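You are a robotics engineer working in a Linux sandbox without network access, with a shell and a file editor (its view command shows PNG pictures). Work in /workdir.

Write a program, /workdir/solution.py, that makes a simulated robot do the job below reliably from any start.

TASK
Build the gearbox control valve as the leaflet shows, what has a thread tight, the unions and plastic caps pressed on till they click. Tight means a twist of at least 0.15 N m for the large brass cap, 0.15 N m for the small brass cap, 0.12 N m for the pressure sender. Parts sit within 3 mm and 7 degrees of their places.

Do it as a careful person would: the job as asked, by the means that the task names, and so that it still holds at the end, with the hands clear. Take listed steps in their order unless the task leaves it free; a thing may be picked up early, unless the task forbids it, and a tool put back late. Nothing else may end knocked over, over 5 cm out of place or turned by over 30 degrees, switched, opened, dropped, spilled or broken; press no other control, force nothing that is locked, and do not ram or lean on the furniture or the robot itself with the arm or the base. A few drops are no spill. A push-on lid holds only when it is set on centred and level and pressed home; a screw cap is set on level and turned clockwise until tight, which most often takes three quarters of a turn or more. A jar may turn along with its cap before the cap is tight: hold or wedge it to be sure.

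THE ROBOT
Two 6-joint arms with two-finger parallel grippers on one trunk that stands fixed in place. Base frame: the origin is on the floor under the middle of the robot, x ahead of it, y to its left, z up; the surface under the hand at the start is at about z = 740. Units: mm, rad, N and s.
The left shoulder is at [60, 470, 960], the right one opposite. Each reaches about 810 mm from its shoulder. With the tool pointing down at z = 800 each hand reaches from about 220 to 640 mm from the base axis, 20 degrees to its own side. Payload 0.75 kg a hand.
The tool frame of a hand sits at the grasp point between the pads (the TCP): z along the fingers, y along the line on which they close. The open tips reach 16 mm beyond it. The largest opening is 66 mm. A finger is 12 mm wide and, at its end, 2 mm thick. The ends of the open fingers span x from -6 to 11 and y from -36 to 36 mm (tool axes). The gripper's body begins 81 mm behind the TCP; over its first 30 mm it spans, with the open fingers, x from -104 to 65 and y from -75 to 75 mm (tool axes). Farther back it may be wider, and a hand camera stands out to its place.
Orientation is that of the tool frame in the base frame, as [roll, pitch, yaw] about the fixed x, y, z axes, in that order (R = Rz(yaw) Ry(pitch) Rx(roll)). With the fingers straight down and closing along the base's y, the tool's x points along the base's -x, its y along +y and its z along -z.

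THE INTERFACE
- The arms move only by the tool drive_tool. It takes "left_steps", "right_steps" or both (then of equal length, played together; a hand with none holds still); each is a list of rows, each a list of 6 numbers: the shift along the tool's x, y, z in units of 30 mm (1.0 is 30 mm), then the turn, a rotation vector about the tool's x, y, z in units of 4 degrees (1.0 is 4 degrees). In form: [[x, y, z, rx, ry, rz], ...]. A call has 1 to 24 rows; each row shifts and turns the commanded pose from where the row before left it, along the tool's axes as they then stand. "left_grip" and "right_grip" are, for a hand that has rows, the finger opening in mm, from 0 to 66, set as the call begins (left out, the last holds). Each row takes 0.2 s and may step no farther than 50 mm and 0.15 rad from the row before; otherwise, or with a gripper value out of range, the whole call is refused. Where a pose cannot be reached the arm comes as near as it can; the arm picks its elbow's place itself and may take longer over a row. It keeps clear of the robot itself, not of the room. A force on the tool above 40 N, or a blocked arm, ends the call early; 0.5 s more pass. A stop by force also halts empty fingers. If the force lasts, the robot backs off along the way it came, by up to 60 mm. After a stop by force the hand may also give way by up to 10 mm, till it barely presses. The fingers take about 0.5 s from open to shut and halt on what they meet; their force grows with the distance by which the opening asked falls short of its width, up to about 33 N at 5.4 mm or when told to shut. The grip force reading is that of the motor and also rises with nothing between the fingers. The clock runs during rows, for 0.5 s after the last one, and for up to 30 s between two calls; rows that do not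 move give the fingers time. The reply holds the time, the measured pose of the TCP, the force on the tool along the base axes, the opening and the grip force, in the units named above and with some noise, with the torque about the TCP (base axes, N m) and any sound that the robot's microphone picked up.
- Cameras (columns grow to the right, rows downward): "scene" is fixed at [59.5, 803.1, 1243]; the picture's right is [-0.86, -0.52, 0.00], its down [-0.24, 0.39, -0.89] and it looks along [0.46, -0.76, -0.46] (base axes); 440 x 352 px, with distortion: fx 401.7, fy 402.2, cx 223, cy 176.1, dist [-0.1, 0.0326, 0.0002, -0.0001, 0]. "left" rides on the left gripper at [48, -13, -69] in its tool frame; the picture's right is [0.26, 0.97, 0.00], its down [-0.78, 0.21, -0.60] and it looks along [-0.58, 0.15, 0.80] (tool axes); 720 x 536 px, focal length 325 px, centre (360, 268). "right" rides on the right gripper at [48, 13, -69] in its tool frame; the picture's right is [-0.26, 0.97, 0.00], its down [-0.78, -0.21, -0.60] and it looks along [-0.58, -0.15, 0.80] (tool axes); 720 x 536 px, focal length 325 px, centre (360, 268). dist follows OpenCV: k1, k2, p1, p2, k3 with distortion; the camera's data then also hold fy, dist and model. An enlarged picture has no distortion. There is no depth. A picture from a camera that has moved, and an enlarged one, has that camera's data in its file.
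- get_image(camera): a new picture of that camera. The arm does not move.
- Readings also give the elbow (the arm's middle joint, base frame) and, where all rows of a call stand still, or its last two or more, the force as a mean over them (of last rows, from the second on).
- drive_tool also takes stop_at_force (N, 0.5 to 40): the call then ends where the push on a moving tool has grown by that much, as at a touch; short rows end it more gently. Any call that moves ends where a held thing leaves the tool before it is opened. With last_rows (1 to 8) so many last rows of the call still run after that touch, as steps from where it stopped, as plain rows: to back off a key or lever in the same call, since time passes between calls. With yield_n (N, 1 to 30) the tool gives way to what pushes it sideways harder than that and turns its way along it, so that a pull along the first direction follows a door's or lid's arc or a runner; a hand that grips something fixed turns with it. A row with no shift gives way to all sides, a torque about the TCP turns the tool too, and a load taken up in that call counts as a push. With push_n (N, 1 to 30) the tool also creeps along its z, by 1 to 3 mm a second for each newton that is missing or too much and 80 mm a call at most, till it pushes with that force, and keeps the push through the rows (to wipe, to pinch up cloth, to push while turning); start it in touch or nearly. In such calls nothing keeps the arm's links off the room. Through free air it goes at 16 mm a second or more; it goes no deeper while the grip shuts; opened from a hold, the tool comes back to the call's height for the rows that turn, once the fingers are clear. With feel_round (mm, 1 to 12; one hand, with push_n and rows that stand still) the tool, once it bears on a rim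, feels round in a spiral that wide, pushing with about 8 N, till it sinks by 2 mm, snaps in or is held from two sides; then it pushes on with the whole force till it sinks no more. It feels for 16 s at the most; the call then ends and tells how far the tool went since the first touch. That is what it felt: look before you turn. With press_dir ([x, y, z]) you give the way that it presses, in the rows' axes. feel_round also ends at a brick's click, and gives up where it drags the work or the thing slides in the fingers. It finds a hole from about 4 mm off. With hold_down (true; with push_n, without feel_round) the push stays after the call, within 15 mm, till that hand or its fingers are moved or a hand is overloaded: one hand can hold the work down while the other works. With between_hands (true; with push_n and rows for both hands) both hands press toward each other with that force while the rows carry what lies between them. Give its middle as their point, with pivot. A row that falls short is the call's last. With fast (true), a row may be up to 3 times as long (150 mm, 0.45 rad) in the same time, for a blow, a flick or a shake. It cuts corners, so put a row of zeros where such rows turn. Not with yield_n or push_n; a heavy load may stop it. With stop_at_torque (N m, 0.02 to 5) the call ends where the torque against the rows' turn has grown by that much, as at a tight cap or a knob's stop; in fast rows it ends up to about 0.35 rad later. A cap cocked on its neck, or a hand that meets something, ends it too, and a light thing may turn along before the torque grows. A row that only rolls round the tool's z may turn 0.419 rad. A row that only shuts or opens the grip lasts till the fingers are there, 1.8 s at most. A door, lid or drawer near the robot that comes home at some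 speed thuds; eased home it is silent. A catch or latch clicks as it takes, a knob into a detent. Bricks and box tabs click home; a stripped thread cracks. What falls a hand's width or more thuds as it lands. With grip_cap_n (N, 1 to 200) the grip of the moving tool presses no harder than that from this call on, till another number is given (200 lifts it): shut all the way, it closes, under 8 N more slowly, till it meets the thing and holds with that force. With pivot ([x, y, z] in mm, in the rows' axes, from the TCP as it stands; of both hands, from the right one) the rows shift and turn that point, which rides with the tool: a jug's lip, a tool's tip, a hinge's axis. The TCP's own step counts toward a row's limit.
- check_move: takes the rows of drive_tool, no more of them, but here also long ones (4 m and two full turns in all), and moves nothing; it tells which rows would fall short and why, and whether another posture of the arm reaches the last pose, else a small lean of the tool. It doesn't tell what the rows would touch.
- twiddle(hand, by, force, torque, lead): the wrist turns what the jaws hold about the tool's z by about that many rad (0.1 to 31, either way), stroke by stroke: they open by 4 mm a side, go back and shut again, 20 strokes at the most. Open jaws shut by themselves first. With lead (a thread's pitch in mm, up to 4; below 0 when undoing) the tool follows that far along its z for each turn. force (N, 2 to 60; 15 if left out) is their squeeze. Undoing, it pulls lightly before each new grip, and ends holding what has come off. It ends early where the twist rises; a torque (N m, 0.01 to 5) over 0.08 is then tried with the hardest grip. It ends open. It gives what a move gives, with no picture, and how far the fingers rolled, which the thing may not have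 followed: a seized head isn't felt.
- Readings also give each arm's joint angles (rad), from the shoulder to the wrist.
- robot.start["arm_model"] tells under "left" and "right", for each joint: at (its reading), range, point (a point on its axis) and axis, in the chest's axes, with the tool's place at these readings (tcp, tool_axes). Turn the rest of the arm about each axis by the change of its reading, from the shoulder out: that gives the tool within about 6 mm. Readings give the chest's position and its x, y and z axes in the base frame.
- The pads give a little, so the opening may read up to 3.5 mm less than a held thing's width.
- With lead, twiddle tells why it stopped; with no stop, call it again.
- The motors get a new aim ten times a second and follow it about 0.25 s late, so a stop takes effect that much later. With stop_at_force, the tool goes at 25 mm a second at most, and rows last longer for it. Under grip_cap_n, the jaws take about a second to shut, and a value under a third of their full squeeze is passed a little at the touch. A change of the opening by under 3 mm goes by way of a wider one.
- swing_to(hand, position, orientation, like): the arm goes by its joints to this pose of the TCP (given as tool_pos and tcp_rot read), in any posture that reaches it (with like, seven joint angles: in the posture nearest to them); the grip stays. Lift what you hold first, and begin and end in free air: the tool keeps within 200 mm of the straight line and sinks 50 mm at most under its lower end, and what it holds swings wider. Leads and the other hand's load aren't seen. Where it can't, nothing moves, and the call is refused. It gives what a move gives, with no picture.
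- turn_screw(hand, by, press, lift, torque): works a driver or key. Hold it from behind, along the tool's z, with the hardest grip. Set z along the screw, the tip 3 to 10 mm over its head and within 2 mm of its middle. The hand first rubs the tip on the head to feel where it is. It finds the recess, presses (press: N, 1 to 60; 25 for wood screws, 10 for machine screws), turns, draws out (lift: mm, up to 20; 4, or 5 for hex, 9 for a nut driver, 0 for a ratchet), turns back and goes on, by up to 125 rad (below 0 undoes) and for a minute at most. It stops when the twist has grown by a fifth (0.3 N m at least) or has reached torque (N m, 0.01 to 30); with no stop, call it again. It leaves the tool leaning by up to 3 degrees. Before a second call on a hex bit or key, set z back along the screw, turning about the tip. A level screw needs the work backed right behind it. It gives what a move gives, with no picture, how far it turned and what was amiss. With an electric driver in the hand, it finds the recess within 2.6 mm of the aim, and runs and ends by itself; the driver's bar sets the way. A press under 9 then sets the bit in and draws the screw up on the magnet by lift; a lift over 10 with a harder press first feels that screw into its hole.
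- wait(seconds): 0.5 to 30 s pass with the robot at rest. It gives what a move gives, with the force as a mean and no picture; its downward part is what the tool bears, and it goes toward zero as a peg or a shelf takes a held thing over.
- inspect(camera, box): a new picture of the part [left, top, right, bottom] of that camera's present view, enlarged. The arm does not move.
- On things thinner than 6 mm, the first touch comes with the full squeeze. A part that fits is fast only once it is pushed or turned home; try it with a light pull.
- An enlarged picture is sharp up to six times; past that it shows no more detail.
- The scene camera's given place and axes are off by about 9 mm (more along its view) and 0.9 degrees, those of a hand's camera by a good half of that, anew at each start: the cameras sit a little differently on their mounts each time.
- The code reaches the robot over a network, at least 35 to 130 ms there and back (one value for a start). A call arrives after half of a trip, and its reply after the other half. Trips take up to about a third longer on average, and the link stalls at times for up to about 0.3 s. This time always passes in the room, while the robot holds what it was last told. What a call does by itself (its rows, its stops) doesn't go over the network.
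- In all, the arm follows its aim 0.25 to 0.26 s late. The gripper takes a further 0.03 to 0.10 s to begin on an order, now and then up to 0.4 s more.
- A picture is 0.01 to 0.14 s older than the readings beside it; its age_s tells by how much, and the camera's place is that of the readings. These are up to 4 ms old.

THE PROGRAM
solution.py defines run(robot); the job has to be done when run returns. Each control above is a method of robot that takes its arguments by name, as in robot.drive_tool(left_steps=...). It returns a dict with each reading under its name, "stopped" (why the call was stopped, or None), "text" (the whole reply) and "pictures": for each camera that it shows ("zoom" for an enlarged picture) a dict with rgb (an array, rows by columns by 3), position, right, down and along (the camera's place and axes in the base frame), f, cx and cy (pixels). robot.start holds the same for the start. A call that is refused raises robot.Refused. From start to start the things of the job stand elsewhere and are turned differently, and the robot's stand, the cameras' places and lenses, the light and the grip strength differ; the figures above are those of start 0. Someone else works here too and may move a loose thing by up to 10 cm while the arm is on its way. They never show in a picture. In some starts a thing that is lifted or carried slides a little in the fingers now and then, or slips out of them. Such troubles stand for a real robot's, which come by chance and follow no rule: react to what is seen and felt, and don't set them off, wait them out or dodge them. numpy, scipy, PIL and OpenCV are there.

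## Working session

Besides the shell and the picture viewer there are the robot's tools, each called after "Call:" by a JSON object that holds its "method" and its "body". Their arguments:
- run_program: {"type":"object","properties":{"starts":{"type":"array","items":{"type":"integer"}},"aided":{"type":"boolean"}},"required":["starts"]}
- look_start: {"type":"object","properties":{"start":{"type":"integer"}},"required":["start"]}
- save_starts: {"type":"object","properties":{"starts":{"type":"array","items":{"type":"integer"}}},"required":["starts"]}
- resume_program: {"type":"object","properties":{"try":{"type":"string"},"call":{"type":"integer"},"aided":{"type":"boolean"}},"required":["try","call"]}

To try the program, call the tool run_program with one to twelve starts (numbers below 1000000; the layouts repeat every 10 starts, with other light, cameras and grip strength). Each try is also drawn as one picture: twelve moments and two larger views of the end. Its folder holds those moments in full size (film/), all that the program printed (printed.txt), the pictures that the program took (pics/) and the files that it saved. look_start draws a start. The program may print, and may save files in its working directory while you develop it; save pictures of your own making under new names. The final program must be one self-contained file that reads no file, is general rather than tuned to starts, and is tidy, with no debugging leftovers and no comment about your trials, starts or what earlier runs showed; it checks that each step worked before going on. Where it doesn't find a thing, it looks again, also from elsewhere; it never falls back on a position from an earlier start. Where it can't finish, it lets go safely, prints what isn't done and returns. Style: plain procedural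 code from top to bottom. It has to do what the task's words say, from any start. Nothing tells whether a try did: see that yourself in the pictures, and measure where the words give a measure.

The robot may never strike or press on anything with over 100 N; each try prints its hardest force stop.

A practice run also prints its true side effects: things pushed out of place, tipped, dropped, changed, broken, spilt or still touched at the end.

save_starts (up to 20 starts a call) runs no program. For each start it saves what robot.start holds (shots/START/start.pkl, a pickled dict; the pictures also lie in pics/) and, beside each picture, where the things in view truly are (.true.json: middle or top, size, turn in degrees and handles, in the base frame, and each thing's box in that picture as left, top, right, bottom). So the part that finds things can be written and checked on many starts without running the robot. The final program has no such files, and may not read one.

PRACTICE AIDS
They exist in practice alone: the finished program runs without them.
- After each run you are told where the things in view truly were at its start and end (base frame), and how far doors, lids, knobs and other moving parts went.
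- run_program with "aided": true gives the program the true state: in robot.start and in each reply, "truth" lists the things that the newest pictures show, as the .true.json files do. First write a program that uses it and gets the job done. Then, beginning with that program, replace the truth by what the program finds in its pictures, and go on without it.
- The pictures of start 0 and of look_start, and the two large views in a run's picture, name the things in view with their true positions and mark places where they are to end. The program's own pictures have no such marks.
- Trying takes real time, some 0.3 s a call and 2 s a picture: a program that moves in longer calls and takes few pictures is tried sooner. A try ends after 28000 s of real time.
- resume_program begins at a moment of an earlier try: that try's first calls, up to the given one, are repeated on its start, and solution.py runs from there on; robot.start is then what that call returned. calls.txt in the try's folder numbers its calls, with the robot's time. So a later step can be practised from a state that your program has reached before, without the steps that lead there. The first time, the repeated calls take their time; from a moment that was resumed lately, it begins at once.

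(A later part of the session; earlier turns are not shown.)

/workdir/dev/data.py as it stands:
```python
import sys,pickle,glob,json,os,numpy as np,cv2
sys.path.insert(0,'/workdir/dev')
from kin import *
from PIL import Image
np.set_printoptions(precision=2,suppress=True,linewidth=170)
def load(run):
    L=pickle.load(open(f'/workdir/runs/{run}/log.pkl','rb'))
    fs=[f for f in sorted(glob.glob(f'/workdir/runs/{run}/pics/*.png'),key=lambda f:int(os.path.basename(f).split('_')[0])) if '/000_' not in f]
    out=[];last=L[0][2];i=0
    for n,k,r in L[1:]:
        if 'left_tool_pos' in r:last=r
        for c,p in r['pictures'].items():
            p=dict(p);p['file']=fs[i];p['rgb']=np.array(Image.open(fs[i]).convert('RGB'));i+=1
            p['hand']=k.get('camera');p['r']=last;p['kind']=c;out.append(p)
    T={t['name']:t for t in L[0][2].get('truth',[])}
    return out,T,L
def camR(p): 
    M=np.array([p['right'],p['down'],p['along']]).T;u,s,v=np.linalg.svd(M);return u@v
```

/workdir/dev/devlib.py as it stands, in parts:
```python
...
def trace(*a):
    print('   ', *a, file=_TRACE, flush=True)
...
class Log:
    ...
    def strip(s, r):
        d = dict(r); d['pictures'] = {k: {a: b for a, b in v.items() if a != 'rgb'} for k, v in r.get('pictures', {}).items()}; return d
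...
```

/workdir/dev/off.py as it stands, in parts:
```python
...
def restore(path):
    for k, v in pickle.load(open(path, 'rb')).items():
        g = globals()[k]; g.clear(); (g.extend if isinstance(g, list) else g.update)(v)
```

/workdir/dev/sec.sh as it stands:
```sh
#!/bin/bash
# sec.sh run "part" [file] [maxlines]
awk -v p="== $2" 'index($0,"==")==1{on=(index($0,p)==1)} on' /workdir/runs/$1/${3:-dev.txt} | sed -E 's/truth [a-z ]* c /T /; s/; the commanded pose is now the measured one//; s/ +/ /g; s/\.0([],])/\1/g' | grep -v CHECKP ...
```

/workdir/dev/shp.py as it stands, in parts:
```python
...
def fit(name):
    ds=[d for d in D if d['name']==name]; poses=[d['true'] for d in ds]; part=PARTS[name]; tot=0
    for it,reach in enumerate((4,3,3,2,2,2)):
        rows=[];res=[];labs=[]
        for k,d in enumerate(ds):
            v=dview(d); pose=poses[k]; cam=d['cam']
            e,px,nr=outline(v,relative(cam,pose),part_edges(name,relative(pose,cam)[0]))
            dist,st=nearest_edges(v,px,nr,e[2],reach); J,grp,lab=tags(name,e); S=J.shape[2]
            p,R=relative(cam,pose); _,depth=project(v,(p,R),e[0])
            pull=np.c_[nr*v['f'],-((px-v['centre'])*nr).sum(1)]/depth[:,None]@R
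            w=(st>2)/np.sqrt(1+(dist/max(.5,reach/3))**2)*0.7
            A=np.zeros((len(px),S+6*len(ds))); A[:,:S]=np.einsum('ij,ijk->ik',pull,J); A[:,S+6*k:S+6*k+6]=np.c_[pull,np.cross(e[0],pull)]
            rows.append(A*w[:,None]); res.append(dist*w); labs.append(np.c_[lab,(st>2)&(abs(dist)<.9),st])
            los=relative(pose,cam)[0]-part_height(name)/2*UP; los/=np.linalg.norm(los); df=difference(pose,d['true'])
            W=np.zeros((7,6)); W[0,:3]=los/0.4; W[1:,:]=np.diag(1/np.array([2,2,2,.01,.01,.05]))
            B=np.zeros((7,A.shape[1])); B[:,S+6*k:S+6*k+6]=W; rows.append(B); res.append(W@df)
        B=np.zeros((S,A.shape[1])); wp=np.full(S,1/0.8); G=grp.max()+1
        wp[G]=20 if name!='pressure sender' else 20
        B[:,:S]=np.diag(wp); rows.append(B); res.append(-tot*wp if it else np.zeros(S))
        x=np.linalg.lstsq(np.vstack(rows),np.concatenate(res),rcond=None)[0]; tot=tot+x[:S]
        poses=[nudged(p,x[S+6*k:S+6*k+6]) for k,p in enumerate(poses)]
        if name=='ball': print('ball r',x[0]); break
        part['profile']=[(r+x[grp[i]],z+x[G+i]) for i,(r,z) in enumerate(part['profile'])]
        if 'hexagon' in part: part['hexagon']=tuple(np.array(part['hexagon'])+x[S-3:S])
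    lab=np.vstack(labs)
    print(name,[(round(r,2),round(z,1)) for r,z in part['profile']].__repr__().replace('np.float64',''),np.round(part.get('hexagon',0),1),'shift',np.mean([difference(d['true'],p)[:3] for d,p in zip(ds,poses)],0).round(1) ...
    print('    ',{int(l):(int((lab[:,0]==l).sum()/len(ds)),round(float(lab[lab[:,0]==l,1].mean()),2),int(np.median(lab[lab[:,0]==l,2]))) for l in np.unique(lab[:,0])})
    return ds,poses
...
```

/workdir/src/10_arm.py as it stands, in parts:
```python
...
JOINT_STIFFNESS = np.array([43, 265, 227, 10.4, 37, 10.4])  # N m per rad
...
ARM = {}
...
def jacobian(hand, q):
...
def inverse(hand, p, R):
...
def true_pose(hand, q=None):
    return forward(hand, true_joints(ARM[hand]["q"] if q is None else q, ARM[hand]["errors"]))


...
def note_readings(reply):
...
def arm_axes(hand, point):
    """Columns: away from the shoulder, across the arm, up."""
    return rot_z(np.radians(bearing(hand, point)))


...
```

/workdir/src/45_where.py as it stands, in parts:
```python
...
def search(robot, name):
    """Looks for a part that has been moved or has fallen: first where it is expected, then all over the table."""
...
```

```bash
cd /workdir; W=230 dev/sec.sh 023_start33 "large brass cap" dev.txt 50 | sed 's/np.False_/F/g; s/np.True_/T/g; s/np.float64//g'
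```

```text
== large brass cap 177 259.1 cpu 41 wall 450
 first plan right [330. -40. 740.] 18 28 58
 seen [ 0.41 0.85 0.68 -0.05 0.27 0.26] 0.77 T [572, -93, 770] inblock [206.4 50.3] z [758, 783] yaw -91.0 tilt 0
 seen twice [ 0.17 -0.13 0.41 0.01 0. 0.9 ] 0.66
 shut t 275.7 p [1.05 0.28 0.69] [ 0.12 -0.08 0.11] F [1.12, 1.15, 4.14] T [-0.21, 0.27, -0.01] w 31.7 31.3 
 in hand [-0.6 0.55 -0.04 0.65 0.56 0.76] 0.78 162 slid [-0.64 0.65 -0.06 0.82 0.69 0.73] 0.78 163
 carried T [337, -40, 776] inblock [ 117.3 -173.5] z [763, 789] yaw -62.0 tilt 1
 stood [1.06 1.79 0.43] [-3.6 -6.1 7.1]
 left plan 0.0 8 -61 -38 30
 seen [ 1.47 0.48 0.07 -0.01 0.05 -1.12] 0.72 T [337, -37, 752] inblock [ 114.3 -173. ] z [740, 765] yaw -62.0 tilt 0
 seen twice [ 0.02 -0.02 -0.24 -0.13 0.03 -0.2 ] 0.72
 shut t 308.4 p [-1.09 0.77 0.01] [ 0.21 -0.03 -0.31] F [-1.8, 4.01, 6.36] T [-0.14, -0.11, 0.01] w 31.6 31.1 
 call 214 drive_tool ['stopped in row 10 (left hand): the held thing left the tool']
TROUBLE the left arm was stopped: stopped in row 10 (left hand): the held thing left the tool T [372, 72, 752] inblock [ 12.2 -121.4] z [740, 765] yaw 10.0 tilt 180 [0.1, 44.5]
 search [([368, 70, 740], F, 0.5, 280), ([368, 70, 740], F, 0.5, 280), ([442, -68, 774], T, 0.54, 175), ([368, 69, 740], F, 0.44, 264)]
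 search [([470, -3, 755], T, 0.43, 111), ([494, 14, 811], T, 0.51, 51), ([617, -217, 757], T, 0.38, 117), ([533, -5, 757], T, 0.4, 85)]
 search [([451, 11, 755], T, 0.44, 268), ([461, -84, 774], T, 0.53, 89), ([482, 0, 752], T, 0.4, 260), ([452, 7, 755], T, 0.4, 247)]
 search [([367, 69, 741], F, 0.53, 346), ([367, 70, 741], F, 0.5, 327), ([367, 70, 741], F, 0.5, 327), ([367, 70, 739], F, 0.5, 323)]
 search [([509, 6, 811], T, 0.78, 54), ([443, -5, 756], T, 0.43, 103), ([467, 1, 755], T, 0.42, 104), ([467, 1, 755], T, 0.42, 104)]
 lying grip True left 0.0 0.0 [ 0.1 -0.57 -0.82]
 seen [-2.26 -0.6 3.48 1.76 -1.18 -2.41] 0.23 T [372, 72, 752] inblock [ 12.2 -121.4] z [740, 765] yaw 10.0 tilt 180
TROUBLE the large brass cap is not where it was T [372, 72, 752] inblock [ 12.2 -121.4] z [740, 765] yaw 10.0 tilt 180 [49.8, 66]
 search [([439, 78, 756], T, 0.88, 65), ([440, 67, 756], T, 0.64, 64), ([422, 98, 756], T, 0.86, 19), ([422, 94, 756], T, 0.61, 33)]
 lying grip False left 2.17 2.02 [ 0.27 0.04 -0.96]
 seen [-9.38 0.87 9.36 0.06 -0.36 0.65] 0.34 T [372, 72, 752] inblock [ 12.2 -121.4] z [740, 765] yaw 10.0 tilt 180
TROUBLE the large brass cap is not where it was T [372, 72, 752] inblock [ 12.2 -121.4] z [740, 765] yaw 10.0 tilt 180 [49.8, 66]
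 search [([366, 70, 741], F, 0.47, 242), ([364, 69, 736], F, 0.44, 212), ([366, 70, 741], F, 0.43, 218), ([366, 70, 741], F, 0.43, 219)]
 search [([566, -207, 774], T, 0.61, 125), ([470, -3, 755], T, 0.43, 115), ([495, 15, 811], T, 0.47, 55), ([498, 15, 812], T, 0.48, 47)]
 lying grip True right 0.0 0.0 [ 0.02 0.82 -0.57]
 seen [ 3.84 -0.7 -9.99 -0.43 -0.47 -3.04] 0.32 T [372, 72, 752] inblock [ 12.2 -121.4] z [740, 765] yaw 10.0 tilt 180
TROUBLE the large brass cap is not where it was T [372, 72, 752] inblock [ 12.2 -121.4] z [740, 765] yaw 10.0 tilt 180 [65.4, 50.1]
 search [([565, -181, 773], T, 0.45, 81), ([473, -314, 756], T, 0.61, 19), ([566, -182, 774], T, 0.38, 86), ([568, -156, 774], T, 0.35, 106)]
 search [([566, -208, 774], T, 0.6, 123), ([567, -178, 774], T, 0.56, 135), ([498, 15, 812], T, 0.5, 56), ([498, 16, 811], T, 0.49, 57)]
 lying grip True right 0.0 0.0 [ 0. 0.82 -0.57]
 seen [ 3.61 -0.84 -10.49 -0.23 -0.41 -3.22] 0.31 T [372, 72, 752] inblock [ 12.2 -121.4] z [740, 765] yaw 10.0 tilt 180
TROUBLE the large brass cap is not where it was T [372, 72, 752] inblock [ 12.2 -121.4] z [740, 765] yaw 10.0 tilt 180 [65.4, 50]
 search [([568, -155, 773], T, 0.41, 111), ([567, -181, 773], T, 0.43, 80), ([550, -157, 772], T, 0.4, 67), ([552, -174, 773], T, 0.36, 97)]
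 search [([566, -207, 774], T, 0.57, 119), ([567, -178, 774], T, 0.52, 129), ([470, -4, 756], T, 0.45, 118), ([471, -1, 757], T, 0.42, 89)]
 lying grip True right 0.0 0.0 [ 0.01 0.82 -0.57]
 seen [ 3.19 -0.14 3.01 0.37 -0.3 -2.27] 0.31 T [372, 72, 752] inblock [ 12.2 -121.4] z [740, 765] yaw 10.0 tilt 180
TROUBLE the large brass cap is not where it was T [372, 72, 752] inblock [ 12.2 -121.4] z [740, 765] yaw 10.0 tilt 180 [65.4, 50.1]
GAVE UP the large brass cap could not be mounted
END ['piston', 'ball', 'yellow spring', 'green spring'] 0 [] 841.8 cpu 1269 wall 2329
```

```bash
cd /workdir && W=200 dev/sec.sh 023_start37 "blue dust cap" dev.txt 75 | sed 's/np.False_/F/g; s/np.True_/T/g; s/np.float64//g'
```

```text
== blue dust cap 953 1436.2 cpu 96 wall 2366
 first plan right [330. -40. 740.] 8 33 58
 seen [ 0.57 -0.53 0.04 -0.06 -0.06 0. ] 0.87 T [467, -199, 767] inblock [255.5 -42.9] z [758, 776] yaw -98.0 tilt 0
 seen twice [ 0.46 -0.68 1.6 -0.04 -0.08 5.46] 0.83
 shut t 1453.7 p [ 0.32 0.52 -0.15] [-0.11 -0.1 -0.28] F [1.79, 1.53, 2.19] T [-0.11, 0.16, -0.02] w 16.4 22.8 
 in hand [-0.3 0.36 -1.04 -0.54 0.21 0. ] 0.81 51 slid [-0.34 0.32 -1.07 -0.92 0.76 0.01] 0.83 52
 carried T [321, -40, 769] inblock [ 118.3 -209.6] z [760, 778] yaw -70.0 tilt 1
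 stood [-0.31 0.35 0.43] [-2.1 -3.8 9.1]
 left plan 0.0 28 -62 -45 0
 seen [ 3.04 0.74 -0.22 -0.03 0.13 -0.21] 0.96 T [321, -40, 749] inblock [ 118.3 -209.6] z [740, 758] yaw -70.0 tilt 0
 seen twice [-0.46 0.09 0.46 -0. 0.09 -3.61] 0.91
 shut t 1485.8 p [-0.76 0.76 -0.21] [0.14 0.01 0.23] F [-2.04, 5.17, 2.98] T [-0.18, -0.1, 0.02] w 16.6 23.2 
 in hand [-0.1 -0.12 -0.12 -0.34 0.39 -0.01] 0.86 57 slid [ 0.09 -0.1 -0.36 -0.9 0.86 0.02] 0.86 56
 carried T [519, -6, 842] inblock [ 57.1 -18.2] z [833, 852] yaw -53.0 tilt 1 stretch 578
 block seen [-0.14 0.18 0.46 -0.18 0.1 0. ] 0.76 486 1
 sunk [-0.18 0.12 -5.89] way 6.5 [ 0.34 -0.25]
 enter 0 from [-0.12 -0.63 -1.05] to [-0.18 0.12 -5.89] 6.5
 block seen [ 0.05 -0.03 -0.15 -0.19 0.06 0.08] 0.74 544 1
 seat 1.5 0.61 at end 0.61
 call 1015 drive_tool ['heard: snap, pop']
 pressed [ 1.01 1.43 -0.39] [-4.3 3.9 9.4] 3 ['snap', 'snap, pop']
 seen [ 0.55 0.53 -0.02 -0.06 0.07 0.88] 0.89 T [513, 0, 813] inblock [ 52. -25.] z [804, 822] yaw -54.0 tilt 0
 seen twice [-0.42 -1.02 1.13 0.03 0.06 1.95] 0.86
 shut t 1527.1 p [ 1.1 0.88 -0.01] [0.33 0.08 0.22] F [0.04, 0.55, 3.27] T [0.14, 0.14, 0.03] w 16.5 22.6 
MOVED call 1026 steel outlet union [513, 0, 802] -52.0 0 -> [513, 0, 806] -54.0 2
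MOVED call 1028 steel outlet union [513, 0, 806] -54.0 2 -> [513, 0, 803] -54.0 0
 block seen [ 0.09 0.03 -0.08 -0.15 0.08 -0.09] 0.71 518 1
 seat 1.5 0.58 at end 0.58
MOVED call 1050 steel outlet union [513, 0, 803] -54.0 0 -> [512, 1, 802] -53.0 4
 pressed [-1.51 -0.29 -0.43] [ 2.8 -4.5 18. ] 3 ['snap', 'snap, pop']
MOVED call 1051 steel outlet union [512, 1, 802] -53.0 4 -> [513, 1, 803] -53.0 0
 seen [ 0.66 1.22 0.63 -0.03 0.03 0.25] 0.82 T [513, 1, 814] inblock [ 51. -25.1] z [805, 823] yaw -53.0 tilt 0
 seen twice [-0.45 -0.55 0.62 -0.11 0.11 -0.02] 0.88
 shut t 1563.5 p [-0.4 -0.97 -0.74] [-0.37 -0.04 -0.18] F [-0.32, -0.01, 2.88] T [0.14, 0.1, 0.02] w 16.6 23.5 
MOVED call 1064 steel outlet union [513, 1, 803] -53.0 0 -> [512, 0, 806] -53.0 1
MOVED call 1065 steel outlet union [512, 0, 806] -53.0 1 -> [512, 0, 812] -53.0 1
MOVED call 1067 steel outlet union [512, 0, 812] -53.0 1 -> [513, 0, 803] -55.0 0
 block seen [-0.19 -0.06 -0.11 -0.2 0.1 0.08] 0.72 530 1
 seat 1.5 0.59 at end 0.59
MOVED call 1088 steel outlet union [513, 0, 803] -55.0 0 -> [512, 1, 803] -55.0 5
 pressed [-3.21 -0.94 0.03] [-2.6 3. 18.8] 3 ['snap', 'snap, pop']
MOVED call 1090 steel outlet union [512, 1, 803] -55.0 5 -> [513, 0, 803] -53.0 0
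 seen [ 0.74 1.17 0.49 -0.07 0.03 0.01] 0.89 T [513, 0, 814] inblock [ 52. -25.] z [805, 823] yaw -54.0 tilt 0
 seen twice [-0.94 -1.5 1.8 -0.01 0.03 -2.29] 0.9
 shut t 1601.9 p [ 1.57 -0.57 -2.34] [-0.24 -0.23 0.15] F [2.97, -3.04, 4.8] T [0.16, 0.17, 0] w 16.6 22.8 
MOVED call 1103 steel outlet union [513, 0, 803] -53.0 0 -> [513, 0, 806] -53.0 1
MOVED call 1105 steel outlet union [513, 0, 806] -53.0 1 -> [513, 0, 803] -53.0 0
 block seen [ 0.28 -0.07 -0.07 -0.19 0.1 -0.04] 0.71 521 1
 seat 1.5 0.59 at end 0.59
MOVED call 1122 steel outlet union [513, 0, 803] -53.0 0 -> [512, 1, 803] -53.0 6
 pressed [-4.07 -0.45 0.16] [-1.5 1.5 19.9] 3 ['snap', 'snap, pop']
MOVED call 1128 steel outlet union [512, 1, 803] -53.0 6 -> [513, 1, 803] -52.0 0
 seen [ 0.28 1.25 0.53 -0.09 0.03 -0.11] 0.87 T [513, 1, 814] inblock [ 51. -25.1] z [805, 823] yaw -52.0 tilt 0
 seen twice [-0.72 -1.18 1.5 -0.03 0.07 3.76] 0.89
 shut t 1638.5 p [ 1.29 -0.78 -0.1 ] [-0.18 -0.22 0.04] F [1.54, -1.74, 4.16] T [0.19, 0.15, 0.03] w 16.6 23.2 
MOVED call 1139 steel outlet union [513, 1, 803] -52.0 0 -> [513, 0, 806] -52.0 1
MOVED call 1141 steel outlet union [513, 0, 806] -52.0 1 -> [513, 0, 803] -53.0 0
 block seen [-0.22 0.03 -0.11 -0.19 0.16 -0.01] 0.72 532 1
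 seat 1.5 0.56 at end 0.56
MOVED call 1162 steel outlet union [513, 0, 803] -53.0 0 -> [512, 1, 803] -53.0 5
 pressed [-4.73 0.71 -0.17] [ 2.9 -1.8 25.5] 3 ['snap', 'snap, pop']
MOVED call 1167 steel outlet union [512, 1, 803] -53.0 5 -> [513, 0, 803] -54.0 0
 seen [ 0.62 1.21 0.54 -0.06 0.01 -0.13] 0.86 T [513, 0, 814] inblock [ 52. -25.] z [805, 823] yaw -54.0 tilt 0
 seen twice [-0.79 -1.53 1.79 -0.02 0.02 6.46] 0.89
 shut t 1679.5 p [ 1.22 -0.47 0.24] [-0.04 -0.11 0.17] F [-5.44, 6.61, 1.83] T [-0.1, -0.19, -0.02] w 16.6 23.0 
MOVED call 1180 steel outlet union [513, 0, 803] -54.0 0 -> [513, 1, 807] -53.0 1
MOVED call 1181 steel outlet union [513, 1, 807] -53.0 1 -> [514, 0, 810] -53.0 2
MOVED call 1182 steel outlet union [514, 0, 810] -53.0 2 -> [513, 0, 803] -53.0 0
 block seen [ 0.01 0.05 -0.17 -0.18 0.14 -0. ] 0.74 533 1
 seat 1.5 0.61 at end 0.61
MOVED call 1202 steel outlet union [513, 0, 803] -53.0 0 -> [512, 1, 802] -53.0 4
 pressed [-4.79 0.48 -0.25] [-3.2 3.9 22.5] 3 ['snap', 'snap, pop']
MOVED call 1205 steel outlet union [512, 1, 802] -53.0 4 -> [513, 1, 803] -52.0 0
 seen [ 0.64 0.98 0.63 -0.08 -0. 0.21] 0.88 T [513, 1, 814] inblock [ 51. -25.1] z [805, 823] yaw -52.0 tilt 0
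 seen twice [-0.31 -0.5 0.55 -0.12 0.01 0.04] 0.85
```

```bash
cd /workdir && W=150 dev/sec.sh 023_start37 "blue dust cap" trace.txt 400 | awk '/seat 1.5 0.61/{on=1} on' | grep -v "^ lift\|block seen\|seen twice" | head -75
```

```text
 seat 1.5 0.61 at end 0.61
 lower [ 1.77 0.82 10.38] 2.1 1.6 [ 1. -6. 3. -0. 1. 2.]
 lower [2.03 0.79 7.56] 1.6 0.5 [ 2. -2. -3. -1. 3. 3.]
 lower [2.39 0.84 4.83] 2.1 -0.2 [ 3. 1. -8. -2. 4. 5.]
 lower [2.45 0.38 3.81] 2.0 1.1 [ 3. -1. -7. -3. 2. 5.]
 lower [3.03 0.73 3.08] 1.8 1.9 [ 4. -1. -11. -2. 3. 3.]
 lower [2.2 0.67 0.97] 1.7 0.4 [ 4. 0. -9. -2. 2. 5.]
 sink [1.23 0.15 9.4 ] push 0.1 3.2 [-0. -8. -1. 2. -4. -7.] [-0.57 -0.44 0.3 ]
 sink [1.16 0.25 9.28] push 1.1 3.9 [-0. -9. -6. 2. -3. -7.] [-0.46 -0.34 0.31]
 sink [1.12 0.28 9.18] push 2.4 5.9 [ 0. -12. -8. 2. -6. -7.] [-0.37 -0.25 0.31]
 sink [0.45 0.47 9.34] push 4.0 6.9 [ 0. -19. -7. 2. -9. -5.] [-0.2 -0.13 0.25]
 sink [0.2 0.61 9.16] push 5.6 8.2 [ 1. -20. -17. 1. -5. -3.] [0.02 0.06 0.19]
 call 1015 drive_tool ['heard: snap, pop']
 sink [-0.09 1.09 8.11] push 7.2 9.4 [ 1. -22. -21. 2. -6. -3.] [0.31 0.29 0.2 ]
 pressed [ 1.01 1.43 -0.39] [-4.3 3.9 9.4] 3 ['snap', 'snap, pop']
 seen [ 0.55 0.53 -0.02 -0.06 0.07 0.88] 0.89 T [513, 0, 813] inblock [ 52. -25.] z [804, 822] yaw -54.0 tilt 0
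 lower [1.27 1.61 3.8 ] 0.8 0.7 [ 2. -5. -7. -1. 2. 0.]
 lower [0.04 1.59 0.08] 2.0 -1.0 [ 4. -7. 3. -2. -4. 5.]
 shut t 1527.1 p [ 1.1 0.88 -0.01] [0.33 0.08 0.22] F [0.04, 0.55, 3.27] T [0.14, 0.14, 0.03] w 16.5 22.6 
MOVED call 1026 steel outlet union [513, 0, 802] -52.0 0 -> [513, 0, 806] -54.0 2
MOVED call 1028 steel outlet union [513, 0, 806] -54.0 2 -> [513, 0, 803] -54.0 0
 seat 1.5 0.58 at end 0.58
 lower [ 0.99 -0.06 8.84] -0.7 -0.0 [ 2. -1. -3. -0. 9. 7.]
 lower [ 1.27 -0.05 8.88] 2.1 2.2 [ 2. -3. -7. -1. 13. 7.]
 lower [ 1.69 -0.2 6.25] 2.1 1.1 [ 2. -0. -11. -1. 14. 7.]
 lower [ 2.22 -0.14 5.22] 2.1 2.0 [ 2. -1. -11. -1. 11. 8.]
 lower [ 1.47 -0.24 1.78] 3.1 0.1 [ 2. -1. -9. -1. 9. 8.]
 sink [ 0.46 -0.43 9.2 ] push 0.1 2.1 [-0. -7. 0. -2. -2. 6.] [-0.15 -0.2 -0.29]
 sink [ 0.51 -0.38 9.21] push 0.1 3.5 [ 0. -9. -0. -3. -0. 6.] [-0.17 -0.2 -0.28]
 sink [ 0.44 -0.31 9.01] push 1.1 5.1 [ 0. -11. -2. -3. -3. 6.] [-0.15 -0.19 -0.28]
 sink [0.11 0.02 8.35] push 2.4 5.9 [ 0. -14. -5. -2. -4. 6.] [-0.04 -0.11 -0.27]
 sink [0.61 0.14 7.97] push 4.0 14.0 [ 1. -19. -4. -2. -15. 7.] [-0.19 -0.29 -0.28]
 sink [0.34 0.19 8.06] push 5.6 11.3 [ 1. -23. -11. -2. -12. 6.] [-0.12 -0.2 -0.25]
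 sink [0.08 0.25 8.1 ] push 7.2 13.4 [ 1. -28. -11. -2. -18. 7.] [-0.1 -0.18 -0.25]
 sink [0.08 0.33 8.17] push 8.8 13.3 [ 0. -31. -15. 0. -20. 7.] [-0. -0.26 -0.33]
 sink [-0.83 -0.34 8.12] push 10.4 15.7 [ -1. -35. -20. 2. -17. 1.] [ 0.17 0.01 -0.13]
 sink [-1.38 -0.32 8.19] push 12.0 16.4 [ -1. -40. -22. 2. -18. 1.] [ 0.32 0.15 -0.13]
 sink [-2.11 -0.1 8.09] push 13.6 17.3 [ -1. -44. -24. 3. -19. 1.] [ 0.49 0.31 -0.12]
 sink [-2.25 -0.17 8.07] push 14.0 18.6 [ -1. -46. -23. 3. -20. 1.] [ 0.51 0.33 -0.13]
MOVED call 1050 steel outlet union [513, 0, 803] -54.0 0 -> [512, 1, 802] -53.0 4
 sink [-2.25 -0.17 8.07] push 14.0 18.0 [ -1. -46. -24. 3. -19. 1.] [ 0.51 0.33 -0.13]
 pressed [-1.51 -0.29 -0.43] [ 2.8 -4.5 18. ] 3 ['snap', 'snap, pop']
MOVED call 1051 steel outlet union [512, 1, 802] -53.0 4 -> [513, 1, 803] -53.0 0
 seen [ 0.66 1.22 0.63 -0.03 0.03 0.25] 0.82 T [513, 1, 814] inblock [ 51. -25.1] z [805, 823] yaw -53.0 tilt 0
 lower [2.08 0.03 7.64] 1.6 1.1 [ 3. -6. -9. -0. 4. 3.]
 lower [ 2.06 -0.8 5.73] 2.5 1.1 [ 2. -6. -10. -0. 4. 4.]
 lower [ 1.44 -0.44 3.7 ] 2.6 0.9 [-1. -7. -8. 1. 4. -0.]
 lower [ 0.38 -0.62 -0.32] 1.7 -1.2 [-2. -7. -3. 1. 1. -0.]
 shut t 1563.5 p [-0.4 -0.97 -0.74] [-0.37 -0.04 -0.18] F [-0.32, -0.01, 2.88] T [0.14, 0.1, 0.02] w 16.6 23.5 
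MOVED call 1064 steel outlet union [513, 1, 803] -53.0 0 -> [512, 0, 806] -53.0 1
MOVED call 1065 steel outlet union [512, 0, 806] -53.0 1 -> [512, 0, 812] -53.0 1
MOVED call 1067 steel outlet union [512, 0, 812] -53.0 1 -> [513, 0, 803] -55.0 0
 seat 1.5 0.59 at end 0.59
 lower [-0.19 -1.05 7.94] 2.7 0.6 [ 1. -7. -2. -1. -0. 2.]
 lower [-0.23 -0.97 5.57] 2.1 0.2 [-2. -7. -3. 1. 1. -1.]
 lower [-0.16 -0.86 3.15] 3.2 -0.1 [-3. -6. -3. 2. 0. -2.]
 lower [-0.35 -0.86 2.54] 2.6 0.6 [-4. -8. -3. 2. 2. -3.]
 sink [-0.33 -0.36 9.42] push 0.1 2.7 [-0. -7. -1. -1. 3. 6.] [ 0.06 -0.07 -0.3 ]
 sink [ 0.36 -0.59 9.18] push 0.1 5.0 [ -0. -13. -1. -1. 7. -2.] [-0.29 -0.01 0.2 ]
 sink [ 0.5 -0.13 9.13] push 1.1 4.2 [-2. -9. -7. 8. 3. -7.] [ 0.1 -0.22 0.13]
 sink [ 0.51 -0.32 8.26] push 2.4 6.3 [ -2. -14. -4. 8. -8. -7.] [ 0.1 -0.21 0.12]
 sink [ 0.5 -0.37 8.26] push 4.0 6.2 [ -1. -17. -10. 4. -6. -7.] [0.02 0.02 0.21]
 sink [ 0.36 -0.3 8.16] push 5.6 8.7 [ -1. -23. -8. 4. -15. -7.] [0.03 0.02 0.21]
 sink [-0.53 -0.42 8.09] push 7.2 10.4 [ -2. -25. -17. 5. -7. -7.] [0.39 0.24 0.17]
 sink [-0.56 -0.44 8.15] push 8.8 11.4 [ -1. -31. -16. 2. -15. -7.] [0.27 0.42 0.27]
 sink [-0.85 -0.39 8.06] push 10.4 13.8 [ -1. -30. -31. 1. -4. -4.] [0.68 0.69 0.11]
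 sink [-1.13 -0.4 8.02] push 12.0 17.7 [ -1. -40. -20. 1. -20. -4.] [0.73 0.74 0.11]
 sink [-1.76 -0.52 7.93] push 13.6 16.9 [ -1. -44. -25. 1. -19. -4.] [0.9 0.9 0.1]
 sink [-1.85 -0.72 7.91] push 15.2 21.5 [ -2. -49. -25. 2. -24. -4.] [0.92 0.9 0.08]
MOVED call 1088 steel outlet union [513, 0, 803] -55.0 0 -> [512, 1, 803] -55.0 5
 sink [-2.66 -0.61 8.45] push 16.0 19.4 [ -1. -51. -30. 1. -17. -4.] [1.13 1.12 0.08]
 sink [-3.03 -0.51 8.53] push 16.0 18.8 [ -1. -51. -29. 1. -16. -3.] [1.24 1.23 0.09]
 pressed [-3.21 -0.94 0.03] [-2.6 3. 18.8] 3 ['snap', 'snap, pop']
MOVED call 1090 steel outlet union [512, 1, 803] -55.0 5 -> [513, 0, 803] -53.0 0
 seen [ 0.74 1.17 0.49 -0.07 0.03 0.01] 0.89 T [513, 0, 814] inblock [ 52. -25.] z [805, 823] yaw -54.0 tilt 0
```

```bash
cd /workdir && for r in runs/023_*; do echo -n "${r: -2}: "; awk '/^==/{p=$2" "$3} /heard/{ if (match($0,/heard: [a-z, ]*/)) printf "[%s %s %s] ", p, $2, substr($0,RSTART+7,RLENGTH-7)}' $r/dev.txt | sed 's/ union//g; s/ dust//g; s/ cap//g' | cut -c1-420; echo; done | grep .
```

```text
30: [inlet 665 snap] [outlet 732 snap] [yellow 800 snap] [blue 863 snap] [black 1047 snap] 
31: [inlet 875 snap] [outlet 946 snap] [yellow 996 pop] [yellow 1008 snap] [yellow 1024 snap] [blue 1092 snap] [black 1198 snap] 
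32: [inlet 655 snap] [outlet 725 snap] [yellow 797 snap] [blue 867 snap] [black 1020 snap] 
33: 
34: [inlet 757 snap] [outlet 825 snap] [yellow 900 snap] [blue 967 snap] [black 1127 snap] 
35: [inlet 706 thud] [inlet 845 snap] [outlet 909 snap] [yellow 975 snap] [blue 1042 snap] [black 1164 snap] 
36: [inlet 721 snap] [outlet 789 snap] [yellow 846 pop] [yellow 854 snap] [yellow 863 snap] [blue 927 snap] [black 1040 snap] 
37: [inlet 814 snap] [outlet 879 snap] [yellow 948 snap] [blue 1015 snap, pop] 
38: [inlet 737 snap] [outlet 807 snap] [yellow 874 snap] [blue 945 snap, pop] 
39: [inlet 764 snap] [outlet 829 snap] [yellow 880 pop] [yellow 894 snap] [yellow 895 snap] [blue 964 snap] [black 1084 snap] 
```

```bash
cd /workdir && cat > dev/an19.py <<'EOF'
import re,glob,sys
for r in sorted(glob.glob('/workdir/runs/'+sys.argv[1]+'_*')):
    L=open(r+'/trace.txt').read().split('\n'); part=''; plan=''
    for i,l in enumerate(L):
        if l.startswith('=='): part=' '.join(l.split()[1:3])
        if 'left plan' in l: plan=l.split()[3]
        if 'heard' in l and ('dust' in part):
            prev=[x for x in L[max(i-3,0):i] if x.strip().startswith(('sink','lower','lift'))][-1:]
            nxt=[x for x in L[i+1:i+3] if x.strip().startswith(('sink','lower','lift'))][:1]
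            f=lambda x: re.sub(r'\s+',' ',re.sub(r'\[[^\]]*\. *\]','',x)).strip()
            print(r[-2:],part[:4],'lean',plan,re.search(r'heard: ([a-z, ]*)',l).group(1).ljust(9),'|',' -> '.join(f(x) for x in prev+nxt))
EOF
python3 dev/an19.py 023 | cut -c1-200
```

```text
30 yell lean 8 snap      | sink [ 0.46 -0.28 8.17] push 5.6 10.1 [-0.18 0.12 -0.14] -> sink [0.09 0.08 7.34] push 7.2 8.3 [-0.11 0.22 -0.1 ]
30 blue lean 8 snap      | sink [1.29 0.39 7.57] push 2.4 7.9 [ 0.24 0.1 -0.05] -> sink [1.17 0.34 6.6 ] push 4.0 8.4 [ 0.36 0.24 -0.03]
31 yell lean 8 pop       | sink [-0.18 0.49 0.8 ] push 1.1 2.4 [-0.19 -0.06 -0.05] -> sink [-1.86 0.3 -2.47] push 2.4 1.3 [-0.06 0.11 -0.08]
31 yell lean 8 snap      | sink [0.45 0.42 9.79] push 0.1 3.6 [0.06 0.19 0.08] -> sink [2.81 0.69 8.11] push 0.1 8.4 [-0.37 -0.46 0.07]
31 yell lean 8 snap      | sink [ 0.42 -0.15 8.24] push 5.6 11.0 [-0.18 -0.31 0.14] -> sink [ 0.15 -0.44 7.15] push 7.2 11.1 [-0.18 -0.16 0.17]
31 blue lean 8 snap      | sink [ 0.85 -0.96 7.59] push 5.6 9.9 [ 0.71 0.84 -0.04] -> sink [ 0.29 -0.76 6.89] push 7.2 10.1 [ 0.9 1.01 -0.04]
32 yell lean 8 snap      | sink [-0.18 -0.32 7.88] push 4.0 7.8 [-0.08 -0.06 -0.03] -> sink [-0.12 -0.12 7.07] push 5.6 9.8 [-0.1 0.04 0.06]
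32 blue lean 8 snap      | sink [ 0.11 -0.07 7.33] push 4.0 6.6 [-0.09 0.02 -0.17] -> sink [0.23 0.09 6.52] push 5.6 13.1 [-0.19 -0.04 -0.12]
34 yell lean 12 snap      | sink [ 1.78 -0.21 8.52] push 4.0 9.7 [-0.32 -0.53 -0.06] -> sink [0.9 0.01 7.61] push 5.6 10.6 [-0.22 -0.38 -0.01]
34 blue lean 20 snap      | sink [-0.52 -0.32 8.49] push 5.6 9.2 [-0.01 0.07 -0.07] -> sink [-0.79 -0.22 7.73] push 7.2 9.6 [ 0.07 0.17 -0.06]
35 yell lean 8 snap      | sink [2.07 0.23 7.65] push 5.6 8.6 [0.13 0.11 0.05] -> sink [1.85 0.28 6.81] push 7.2 9.8 [0.26 0.18 0.03]
35 blue lean 8 snap      | sink [ 0.76 -0.26 7.95] push 1.1 6.5 [-0.31 -0.3 0.01] -> sink [ 0. -0.42 6.75] push 2.4 7.7 [-0.24 -0.23 -0.01]
36 yell lean 10 pop       | sink [ 0.69 -0.06 -1.23] push 2.4 0.6 [0.52 0.8 0.09]
36 yell lean 10 snap      | sink [-0.06 0.28 12.73] push 0.1 2.1 [ 0.02 -0.11 -0.25] -> sink [-1.19 0.19 8.6 ] push 1.1 3.2 [ 0.07 -0. -0.24]
36 yell lean 10 snap      | sink [ 0.27 -0.49 8.82] push 0.1 2.2 [ 0.07 0.07 -0.16] -> sink [ 1.1 -0.34 7.31] push 0.1 12.2 [-0.22 -0.31 -0.15]
36 blue lean 22 snap      | sink [1.21 0.29 8.61] push 1.1 9.6 [-0.02 -0.13 -0.07] -> sink [0.9 0.12 7.8 ] push 2.4 8.3 [ 0.02 -0.09 -0.08]
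37 yell lean 18 snap      | sink [0.28 0.32 8.86] push 7.2 9.5 [ 0.64 0.55 -0.1 ] -> sink [0.06 0.3 7.94] push 8.8 9.5 [ 0.78 0.71 -0.11]
37 blue lean 28 snap, pop | sink [0.2 0.61 9.16] push 5.6 8.2 [0.02 0.06 0.19] -> sink [-0.09 1.09 8.11] push 7.2 9.4 [0.31 0.29 0.2 ]
38 yell lean 18 snap      | sink push 1.1 3.5 [ 0.28 -0.03 0.06] -> sink [1.46 0.73 7.48] push 1.1 10.1 [-0.15 -0.24 0.17]
38 blue lean 24 snap, pop | sink [-0.43 0.8 8.2 ] push 7.2 8.4 [0.29 0.25 0.03] -> sink [-0.86 0.54 7.69] push 8.8 10.7 [0.44 0.6 0.09]
39 yell lean 12 pop       | sink [-0.37 -0.34 -0.11] push 1.1 1.6 [-0.32 -0.05 0.11]
39 yell lean 12 snap      | sink [ 0.74 -0.6 8.96] push 1.1 4.0 [-0.07 -0. -0.12] -> sink [ 0.79 -0.04 8.07] push 2.4 4.4 [-0.04 0.04 -0.15]
39 yell lean 12 snap      | sink [ 0.79 -0.04 8.07] push 2.4 4.4 [-0.04 0.04 -0.15] -> lift [ 0. -0.19 0.75] -3.3
39 blue lean 22 snap      | sink [ 0.27 -0.16 7.6 ] push 5.6 9.4 [0.51 0.62 0.38] -> sink [ 0.35 -0.34 6.9 ] push 7.2 10.1 [0.8 0.95 0.38]
```

```bash
cd /workdir/dev && cat > an20.py <<'EOF'
from off import *
run,a,b=sys.argv[1],int(sys.argv[2]),int(sys.argv[3])
L=pickle.load(open(f'/workdir/runs/{run}/log.pkl','rb')); restore(f'/workdir/runs/{run}/ck_survey.pkl')
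q0=None
for c in range(a,b):
    n,k,r=L[c]
    if 'left_tool_pos' not in r: continue
    note_readings(r); q=ARM['left']['q']; q0=q if q0 is None else q0
    qc=inverse('left',*r['_arm']['left']['command'])
    J=jacobian('left',q); F=np.array(r['left_wrist_force']); T=np.array(r['left_wrist_torque'])
    tau=J[:3].T@F/1000+J[3:].T@T
    p,R=true_pose('left'); A=arm_axes('left',p); tip=p+R@[7.55,0,16]
    if c==a: t0=tip; print('levers',(J[2]).round(),(A[:,0]@J[:3]).round(),'q',q)
    print(c,'dq',((q-q0)*1000)[[1,2,4]].round(1),'lag',((q-qc)*1000)[[1,2,4]].round(1),'tau',tau[[1,2,4]].round(2),'tau/K',(tau/JOINT_STIFFNESS*1000)[[1,2,4]].round(1),'tip',(A.T@(tip-t0)).round(1),'F',(A.T@F).round(1),r.get('heard') or '')
EOF
python3 an20.py 023_start37 1005 1018;  python3 an20.py 023_start37 1036 1051
```

```text
levers [  -0. -654. -380.    8.  -89.   -0.] [   6. -115. -251.    5. -179.   -0.] q [-0.81  0.91  0.9   0.06  0.87 -0.  ]
1005 dq [0. 0. 0.] lag [-2.3 -2.9  3.5] tau [-0.33  0.74  0.87] tau/K [-1.2  3.2 23.4] tip [0. 0. 0.] F [-4.6 -0.2  1.6] 
1006 dq [ 4.7  0.4 -5.5] lag [ 1.1 -7.5  4.2] tau [-0.74  0.33  0.68] tau/K [-2.8  1.5 18.3] tip [ 0.4  0.  -2.7] F [-3.7  1.2  2.1] 
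1007 dq [  3.8   6.5 -13.8] lag [-0.9 -6.7  2.4] tau [-1.39 -1.2  -0.42] tau/K [ -5.3  -5.3 -11.3] tip [ 0.4 -0.4 -3.7] F [2.6 0.1 2. ] 
1008 dq [  5.    7.8 -19.4] lag [ -0.5 -10.5   2.6] tau [-1.26 -1.04 -0.35] tau/K [-4.8 -4.6 -9.6] tip [ 1.  -0.1 -4.5] F [2.  0.8 1.8] 
1009 dq [  5.   14.6 -24.5] lag [ 0.  -8.9  2.1] tau [-1.11 -0.92 -0.26] tau/K [-4.2 -4.1 -7.1] tip [ 0.2 -0.1 -6.6] F [2.  0.6 1.7] 
1010 dq [  5.6  13.8 -24.5] lag [-7.9 -1.  -4.2] tau [-1.25  0.66  0.99] tau/K [-4.7  2.9 26.8] tip [ 0.3 -0.3 -6.7] F [-7.7  0.6  3.2] 
1011 dq [  7.5   9.6 -19.6] lag [-9.  -6.1 -2.7] tau [-1.46  1.04  1.35] tau/K [-5.5  4.6 36.5] tip [ 0.2 -0.2 -6.8] F [-10.7   0.8   3.9] 
1012 dq [  9.3   5.6 -15.1] lag [-12.4  -8.1  -5.8] tau [-3.32 -0.91  0.35] tau/K [-12.5  -4.    9.5] tip [ 0.2 -0.2 -6.9] F [-5.9  0.4  5.9] 
1013 dq [  8.8   4.9 -10.3] lag [-18.8  -7.5  -9.4] tau [-3.85 -0.95  0.48] tau/K [-14.5  -4.2  13. ] tip [-0.5  0.  -6.7] F [-7.5 -0.   6.9] 
1014 dq [11.9 -2.3 -1.2] lag [-19.7 -16.8  -5.2] tau [-4.94 -1.91  0.03] tau/K [-18.7  -8.4   0.9] tip [-0.7  0.2 -6.9] F [-5.8  0.4  8.2] 
1015 dq [ 17.3 -11.2   8.8] lag [-21.7 -21.2  -6.4] tau [-5.75 -2.39 -0.09] tau/K [-21.7 -10.5  -2.4] tip [-1.   0.6 -7.9] F [-5.8 -0.3  9.4] snap, pop
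1016 dq [ 17.8 -21.2  22.4] lag [43.1 -9.8 10.2] tau [2.07 1.44 0.41] tau/K [ 7.8  6.3 11.2] tip [-1.1  0.6 -5.7] F [-1.7 -0.2 -3.1] 
1017 dq [ 18.  -29.3  34.3] lag [ 47.4 -12.2  12.2] tau [1.74 1.1  0.22] tau/K [6.6 4.9 6. ] tip [-1.3  0.5 -3.8] F [-1.   0.8 -2.8] 
levers [  -0. -654. -379.    8.  -88.   -0.] [   6. -118. -252.    5. -179.    0.] q [-0.82  0.92  0.9   0.06  0.87 -0.  ]
1036 dq [0. 0. 0.] lag [ -1.3 -11.4  10.9] tau [-1.23 -0.62 -0.03] tau/K [-4.6 -2.7 -0.8] tip [0. 0. 0.] F [-0.2 -0.2  2.1] 
1037 dq [ 1.8  7.8 -8.1] lag [-0.8 -8.8  9.1] tau [-2.14 -1.65 -0.54] tau/K [ -8.1  -7.3 -14.6] tip [-0.7 -0.1 -3.4] F [ 2.7 -0.1  3.1] 
1038 dq [ 3.3  8.1 -8.2] lag [-7.4  0.1 -1.7] tau [-0.38  1.54  1.38] tau/K [-1.4  6.8 37.3] tip [-1.  -0.4 -4.5] F [-10.   -0.1   2.1] 
1039 dq [ 3.4  8.  -8.3] lag [-9.  -0.3 -0.2] tau [-1.41  0.53  0.99] tau/K [-5.3  2.3 26.7] tip [-1.  -0.4 -4.5] F [-7.3  0.3  3.5] 
1040 dq [ 3.6  8.1 -8.3] lag [-11.4  -1.8  -3. ] tau [-2.89 -0.89  0.24] tau/K [-10.9  -3.9   6.6] tip [-1.  -0.3 -4.7] F [-4.5 -0.2  5.1] 
1041 dq [ 4.7  7.3 -6.4] lag [-13.7  -4.9  -3.9] tau [-3.14 -0.49  0.64] tau/K [-11.8  -2.2  17.2] tip [-1.4  0.  -5.4] F [-7.6  0.8  5.9] 
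1042 dq [  4.4  10.6 -13.2] lag [-19.4  -3.5 -14.9] tau [-9.6  -6.47 -1.99] tau/K [-36.2 -28.5 -53.9] tip [-0.9  0.2 -5.8] F [ 5.4 -0.8 14. ] 
1043 dq [  4.5   9.5 -10.3] lag [-22.6 -10.7 -12.3] tau [-7.55 -4.46 -1.17] tau/K [-28.5 -19.7 -31.7] tip [-1.1  0.2 -5.7] F [ 0.1 -0.1 11.3] 
1044 dq [  3.6  10.9 -10.3] lag [-27.8 -10.8 -17.7] tau [-9.42 -6.34 -2.1 ] tau/K [-35.5 -27.9 -56.7] tip [-1.4  0.3 -5.6] F [ 4.5  0.2 13.4] 
1045 dq [ 3.7 10.5 -9.8] lag [-31.1 -15.3 -19.9] tau [-9.06 -5.5  -1.59] tau/K [-34.2 -24.2 -43. ] tip [-1.4  0.4 -5.6] F [ 0.8 -0.5 13.3] 
1046 dq [ 3.8  8.7 -2.7] lag [-35.  -19.5 -17.4] tau [-11.09  -7.63  -2.58] tau/K [-41.8 -33.6 -69.6] tip [-2.3 -0.3 -5.6] F [ 6.5  0.2 15.7] 
1047 dq [4.  6.9 2.5] lag [-39.6 -22.2 -17.8] tau [-10.91  -6.29  -1.6 ] tau/K [-41.2 -27.7 -43.2] tip [-2.9 -0.3 -5.5] F [-0.8 -1.3 16.4] 
1048 dq [4.  6.  7.5] lag [-44.2 -23.9 -18.6] tau [-11.52  -6.66  -1.7 ] tau/K [-43.5 -29.3 -45.9] tip [-3.6 -0.1 -5.6] F [-0.8 -0.6 17.3] 
1049 dq [3.7 6.4 7.8] lag [-46.  -23.3 -19.8] tau [-12.93  -8.53  -2.72] tau/K [-48.8 -37.6 -73.4] tip [-3.7 -0.2 -5.7] F [ 5.4  0.2 18.6] 
1050 dq [3.7 6.4 7.8] lag [-45.8 -23.6 -19.3] tau [-12.47  -8.21  -2.59] tau/K [-47.1 -36.2 -70.1] tip [-3.7 -0.2 -5.7] F [ 5.2 -1.2 18. ] 
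```

```bash
cd /workdir && W=200 dev/sec.sh 023_start35 "inlet union" dev.txt 60 | sed 's/np.False_/F/g; s/np.True_/T/g; s/np.float64//g' | grep -v "seen twice\|shut t\|in hand" | head -48
```

```text
== inlet union 584 1048.3 cpu 127 wall 1744
 first plan right [330. -40. 740.] 8 41 58
 seen [ 0.62 -0.14 -0.07 0.03 -0.05 0. ] 0.77 T [513, -81, 765] inblock [195.1 -23.7] z [748, 782] yaw -92.0 tilt 0
MOVED call 598 steel outlet union [512, -146, 765] -91.0 0 -> [510, -148, 765] -92.0 0
MOVED call 598 fittings board [512, -146, 749] -91.0 0 -> [510, -148, 749] -92.0 0
 carried T [335, -42, 779] inblock [ 122.8 -190.9] z [762, 796] yaw -76.0 tilt 0
 stood [ 0.09 2.2 -0.14] [-4.9 -6.3 5.8]
 left plan 0.0 8 -62 -41 0
 seen [-1.86 -1.33 -0. 0.02 -0.02 0. ] 0.84 T [333, -36, 757] inblock [ 116.6 -191.8] z [740, 774] yaw -75.0 tilt 0
 call 629 drive_tool ['stopped in row 9 (left hand): the held thing left the tool']
TROUBLE the left arm was stopped: stopped in row 9 (left hand): the held thing left the tool T [321, -51, 753] inblock [ 129. -206.4] z [735, 770] yaw -52.0 tilt 90 [0, 26.5]
 search [([329, -41, 752], T, 0.77, 346), ([329, -41, 752], T, 0.77, 346), ([329, -41, 752], T, 0.75, 334), ([329, -41, 752], T, 0.75, 334)]
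 lying grip False left 0.06 0.0 [-0.2 -0.16 -0.97]
 seen [0.08 0.68 0.15 2.65 0.32 0.35] 0.67 T [321, -51, 753] inblock [ 129. -206.4] z [735, 770] yaw -52.0 tilt 90
 to spot 0.0 [320. -70. 740.] 0
 carried T [316, -52, 772] inblock [ 129. -211.5] z [754, 790] yaw 23.0 tilt 89
 stood [ 1.37 -1.39 -0.33] [-2.8 8. 3.7]
 search [([316, -38, 751], T, 0.75, 343), ([316, -38, 751], T, 0.73, 339), ([316, -38, 751], T, 0.7, 320), ([307, -71, 755], T, 0.42, 178)]
 lying grip True right 0.0 0.0 [-0.29 0.77 -0.57]
 seen [-0.72 0.49 -0.93 0.12 0.5 0.02] 0.75 T [325, -53, 752] inblock [ 131.7 -202.9] z [737, 767] yaw 21.0 tilt 90
 to spot 0.01 [ 320. -120. 740.] 0
 carried T [324, -120, 777] inblock [ 197.3 -216.6] z [759, 794] yaw -113.0 tilt 1
 stood [-0.15 -1.32 1.53] [-1. -3.5 7.7]
 search [([319, -121, 740], F, 0.82, 359), ([319, -121, 740], F, 0.8, 354), ([312, -134, 753], T, 0.43, 183), ([329, -104, 754], T, 0.38, 173)]
 left plan 0.0 22 -66 -41 0
 seen [-1.35 0.47 -0.18 -0.05 -0.06 0. ] 0.77 T [323, -120, 757] inblock [ 197.1 -217.6] z [740, 774] yaw -113.0 tilt 0
 call 706 drive_tool ['heard: thud', 'stopped in row 12 (left hand): the held thing left the tool']
TROUBLE the left arm was stopped: stopped in row 12 (left hand): the held thing left the tool T [370, 22, 752] inblock [ 66.7 -144.4] z [730, 775] yaw -138.0 tilt 111 [0, 66.2]
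 search [([520, 88, 807], T, 0.96, 22), ([385, 30, 751], T, 0.51, 217), ([516, 92, 807], T, 1, 10), ([541, 112, 805], T, 0.8, 20)]
 search [([526, 16, 751], T, 0.52, 166), ([527, 16, 751], T, 0.5, 160), ([548, 27, 751], T, 0.51, 138), ([557, 25, 753], T, 0.49, 142)]
 search [([491, 7, 752], T, 0.5, 230), ([470, -2, 751], T, 0.47, 206), ([461, 25, 751], T, 0.46, 211), ([457, -3, 753], T, 0.47, 185)]
 search [([381, 25, 753], T, 0.6, 277), ([378, 25, 752], T, 0.53, 243), ([383, 33, 751], T, 0.45, 206), ([354, 34, 752], T, 0.45, 191)]
 lying grip True left 0.0 0.0 [ 0.77 -0.27 -0.57]
 seen [ 0.36 0.16 -3.42 2.8 -1.67 -0.02] 0.4 T [373, 30, 752] inblock [ 59.4 -139.9] z [733, 772] yaw -174.0 tilt 111
TROUBLE the inlet union is not where it was T [373, 30, 752] inblock [ 59.4 -139.9] z [733, 772] yaw -174.0 tilt 111 [28.3, 66.2]
 search [([382, 25, 752], T, 0.52, 241), ([380, 24, 749], T, 0.45, 206), ([355, 38, 751], T, 0.42, 183), ([454, 63, 754], T, 0.39, 173)]
 search [([537, 20, 808], T, 0.61, 58), ([526, 16, 751], T, 0.46, 127), ([636, -41, 750], T, 0.41, 190), ([540, 21, 808], T, 0.57, 52)]
 lying grip True left 1.08 1.23 [-0.16 -0.8 -0.57]
 seen [ 9.12 0.05 6.91 0.83 0.19 -0. ] 0.27 T [373, 30, 752] inblock [ 59.4 -139.9] z [733, 772] yaw -174.0 tilt 111
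TROUBLE the inlet union is not where it was T [373, 30, 752] inblock [ 59.4 -139.9] z [733, 772] yaw -174.0 tilt 111 [28.1, 66.2]
 search [([668, 91, 749], T, 0.47, 174), ([525, 46, 792], F, 0.62, 36), ([493, 127, 807], T, 0.54, 44), ([658, 65, 752], T, 0.4, 122)]
 search [([536, 22, 807], T, 0.64, 57), ([468, -4, 751], T, 0.46, 134), ([540, 24, 751], T, 0.47, 112), ([564, 25, 749], T, 0.43, 136)]
 lying grip True left 1.11 1.26 [-0.17 -0.8 -0.57]
 seen [11.69 -0.06 -9.01 1.48 -4.25 0.02] 0.3 T [373, 30, 752] inblock [ 59.4 -139.9] z [733, 772] yaw -174.0 tilt 111
TROUBLE the inlet union is not where it was T [373, 30, 752] inblock [ 59.4 -139.9] z [733, 772] yaw -174.0 tilt 111 [28.1, 66.2]
 search [([667, 91, 749], T, 0.45, 169), ([524, 48, 795], F, 0.58, 52), ([652, 67, 755], T, 0.4, 132), ([509, 136, 794], F, 0.56, 27)]
 search [([468, -4, 751], T, 0.48, 148), ([526, 16, 750], T, 0.46, 139), ([547, 45, 752], T, 0.45, 140), ([521, 22, 808], T, 0.71, 20)]
 search [([536, 56, 808], T, 0.47, 79), ([531, 65, 807], T, 0.46, 62), ([533, 61, 806], T, 0.47, 47), ([645, 52, 754], T, 0.32, 147)]
```

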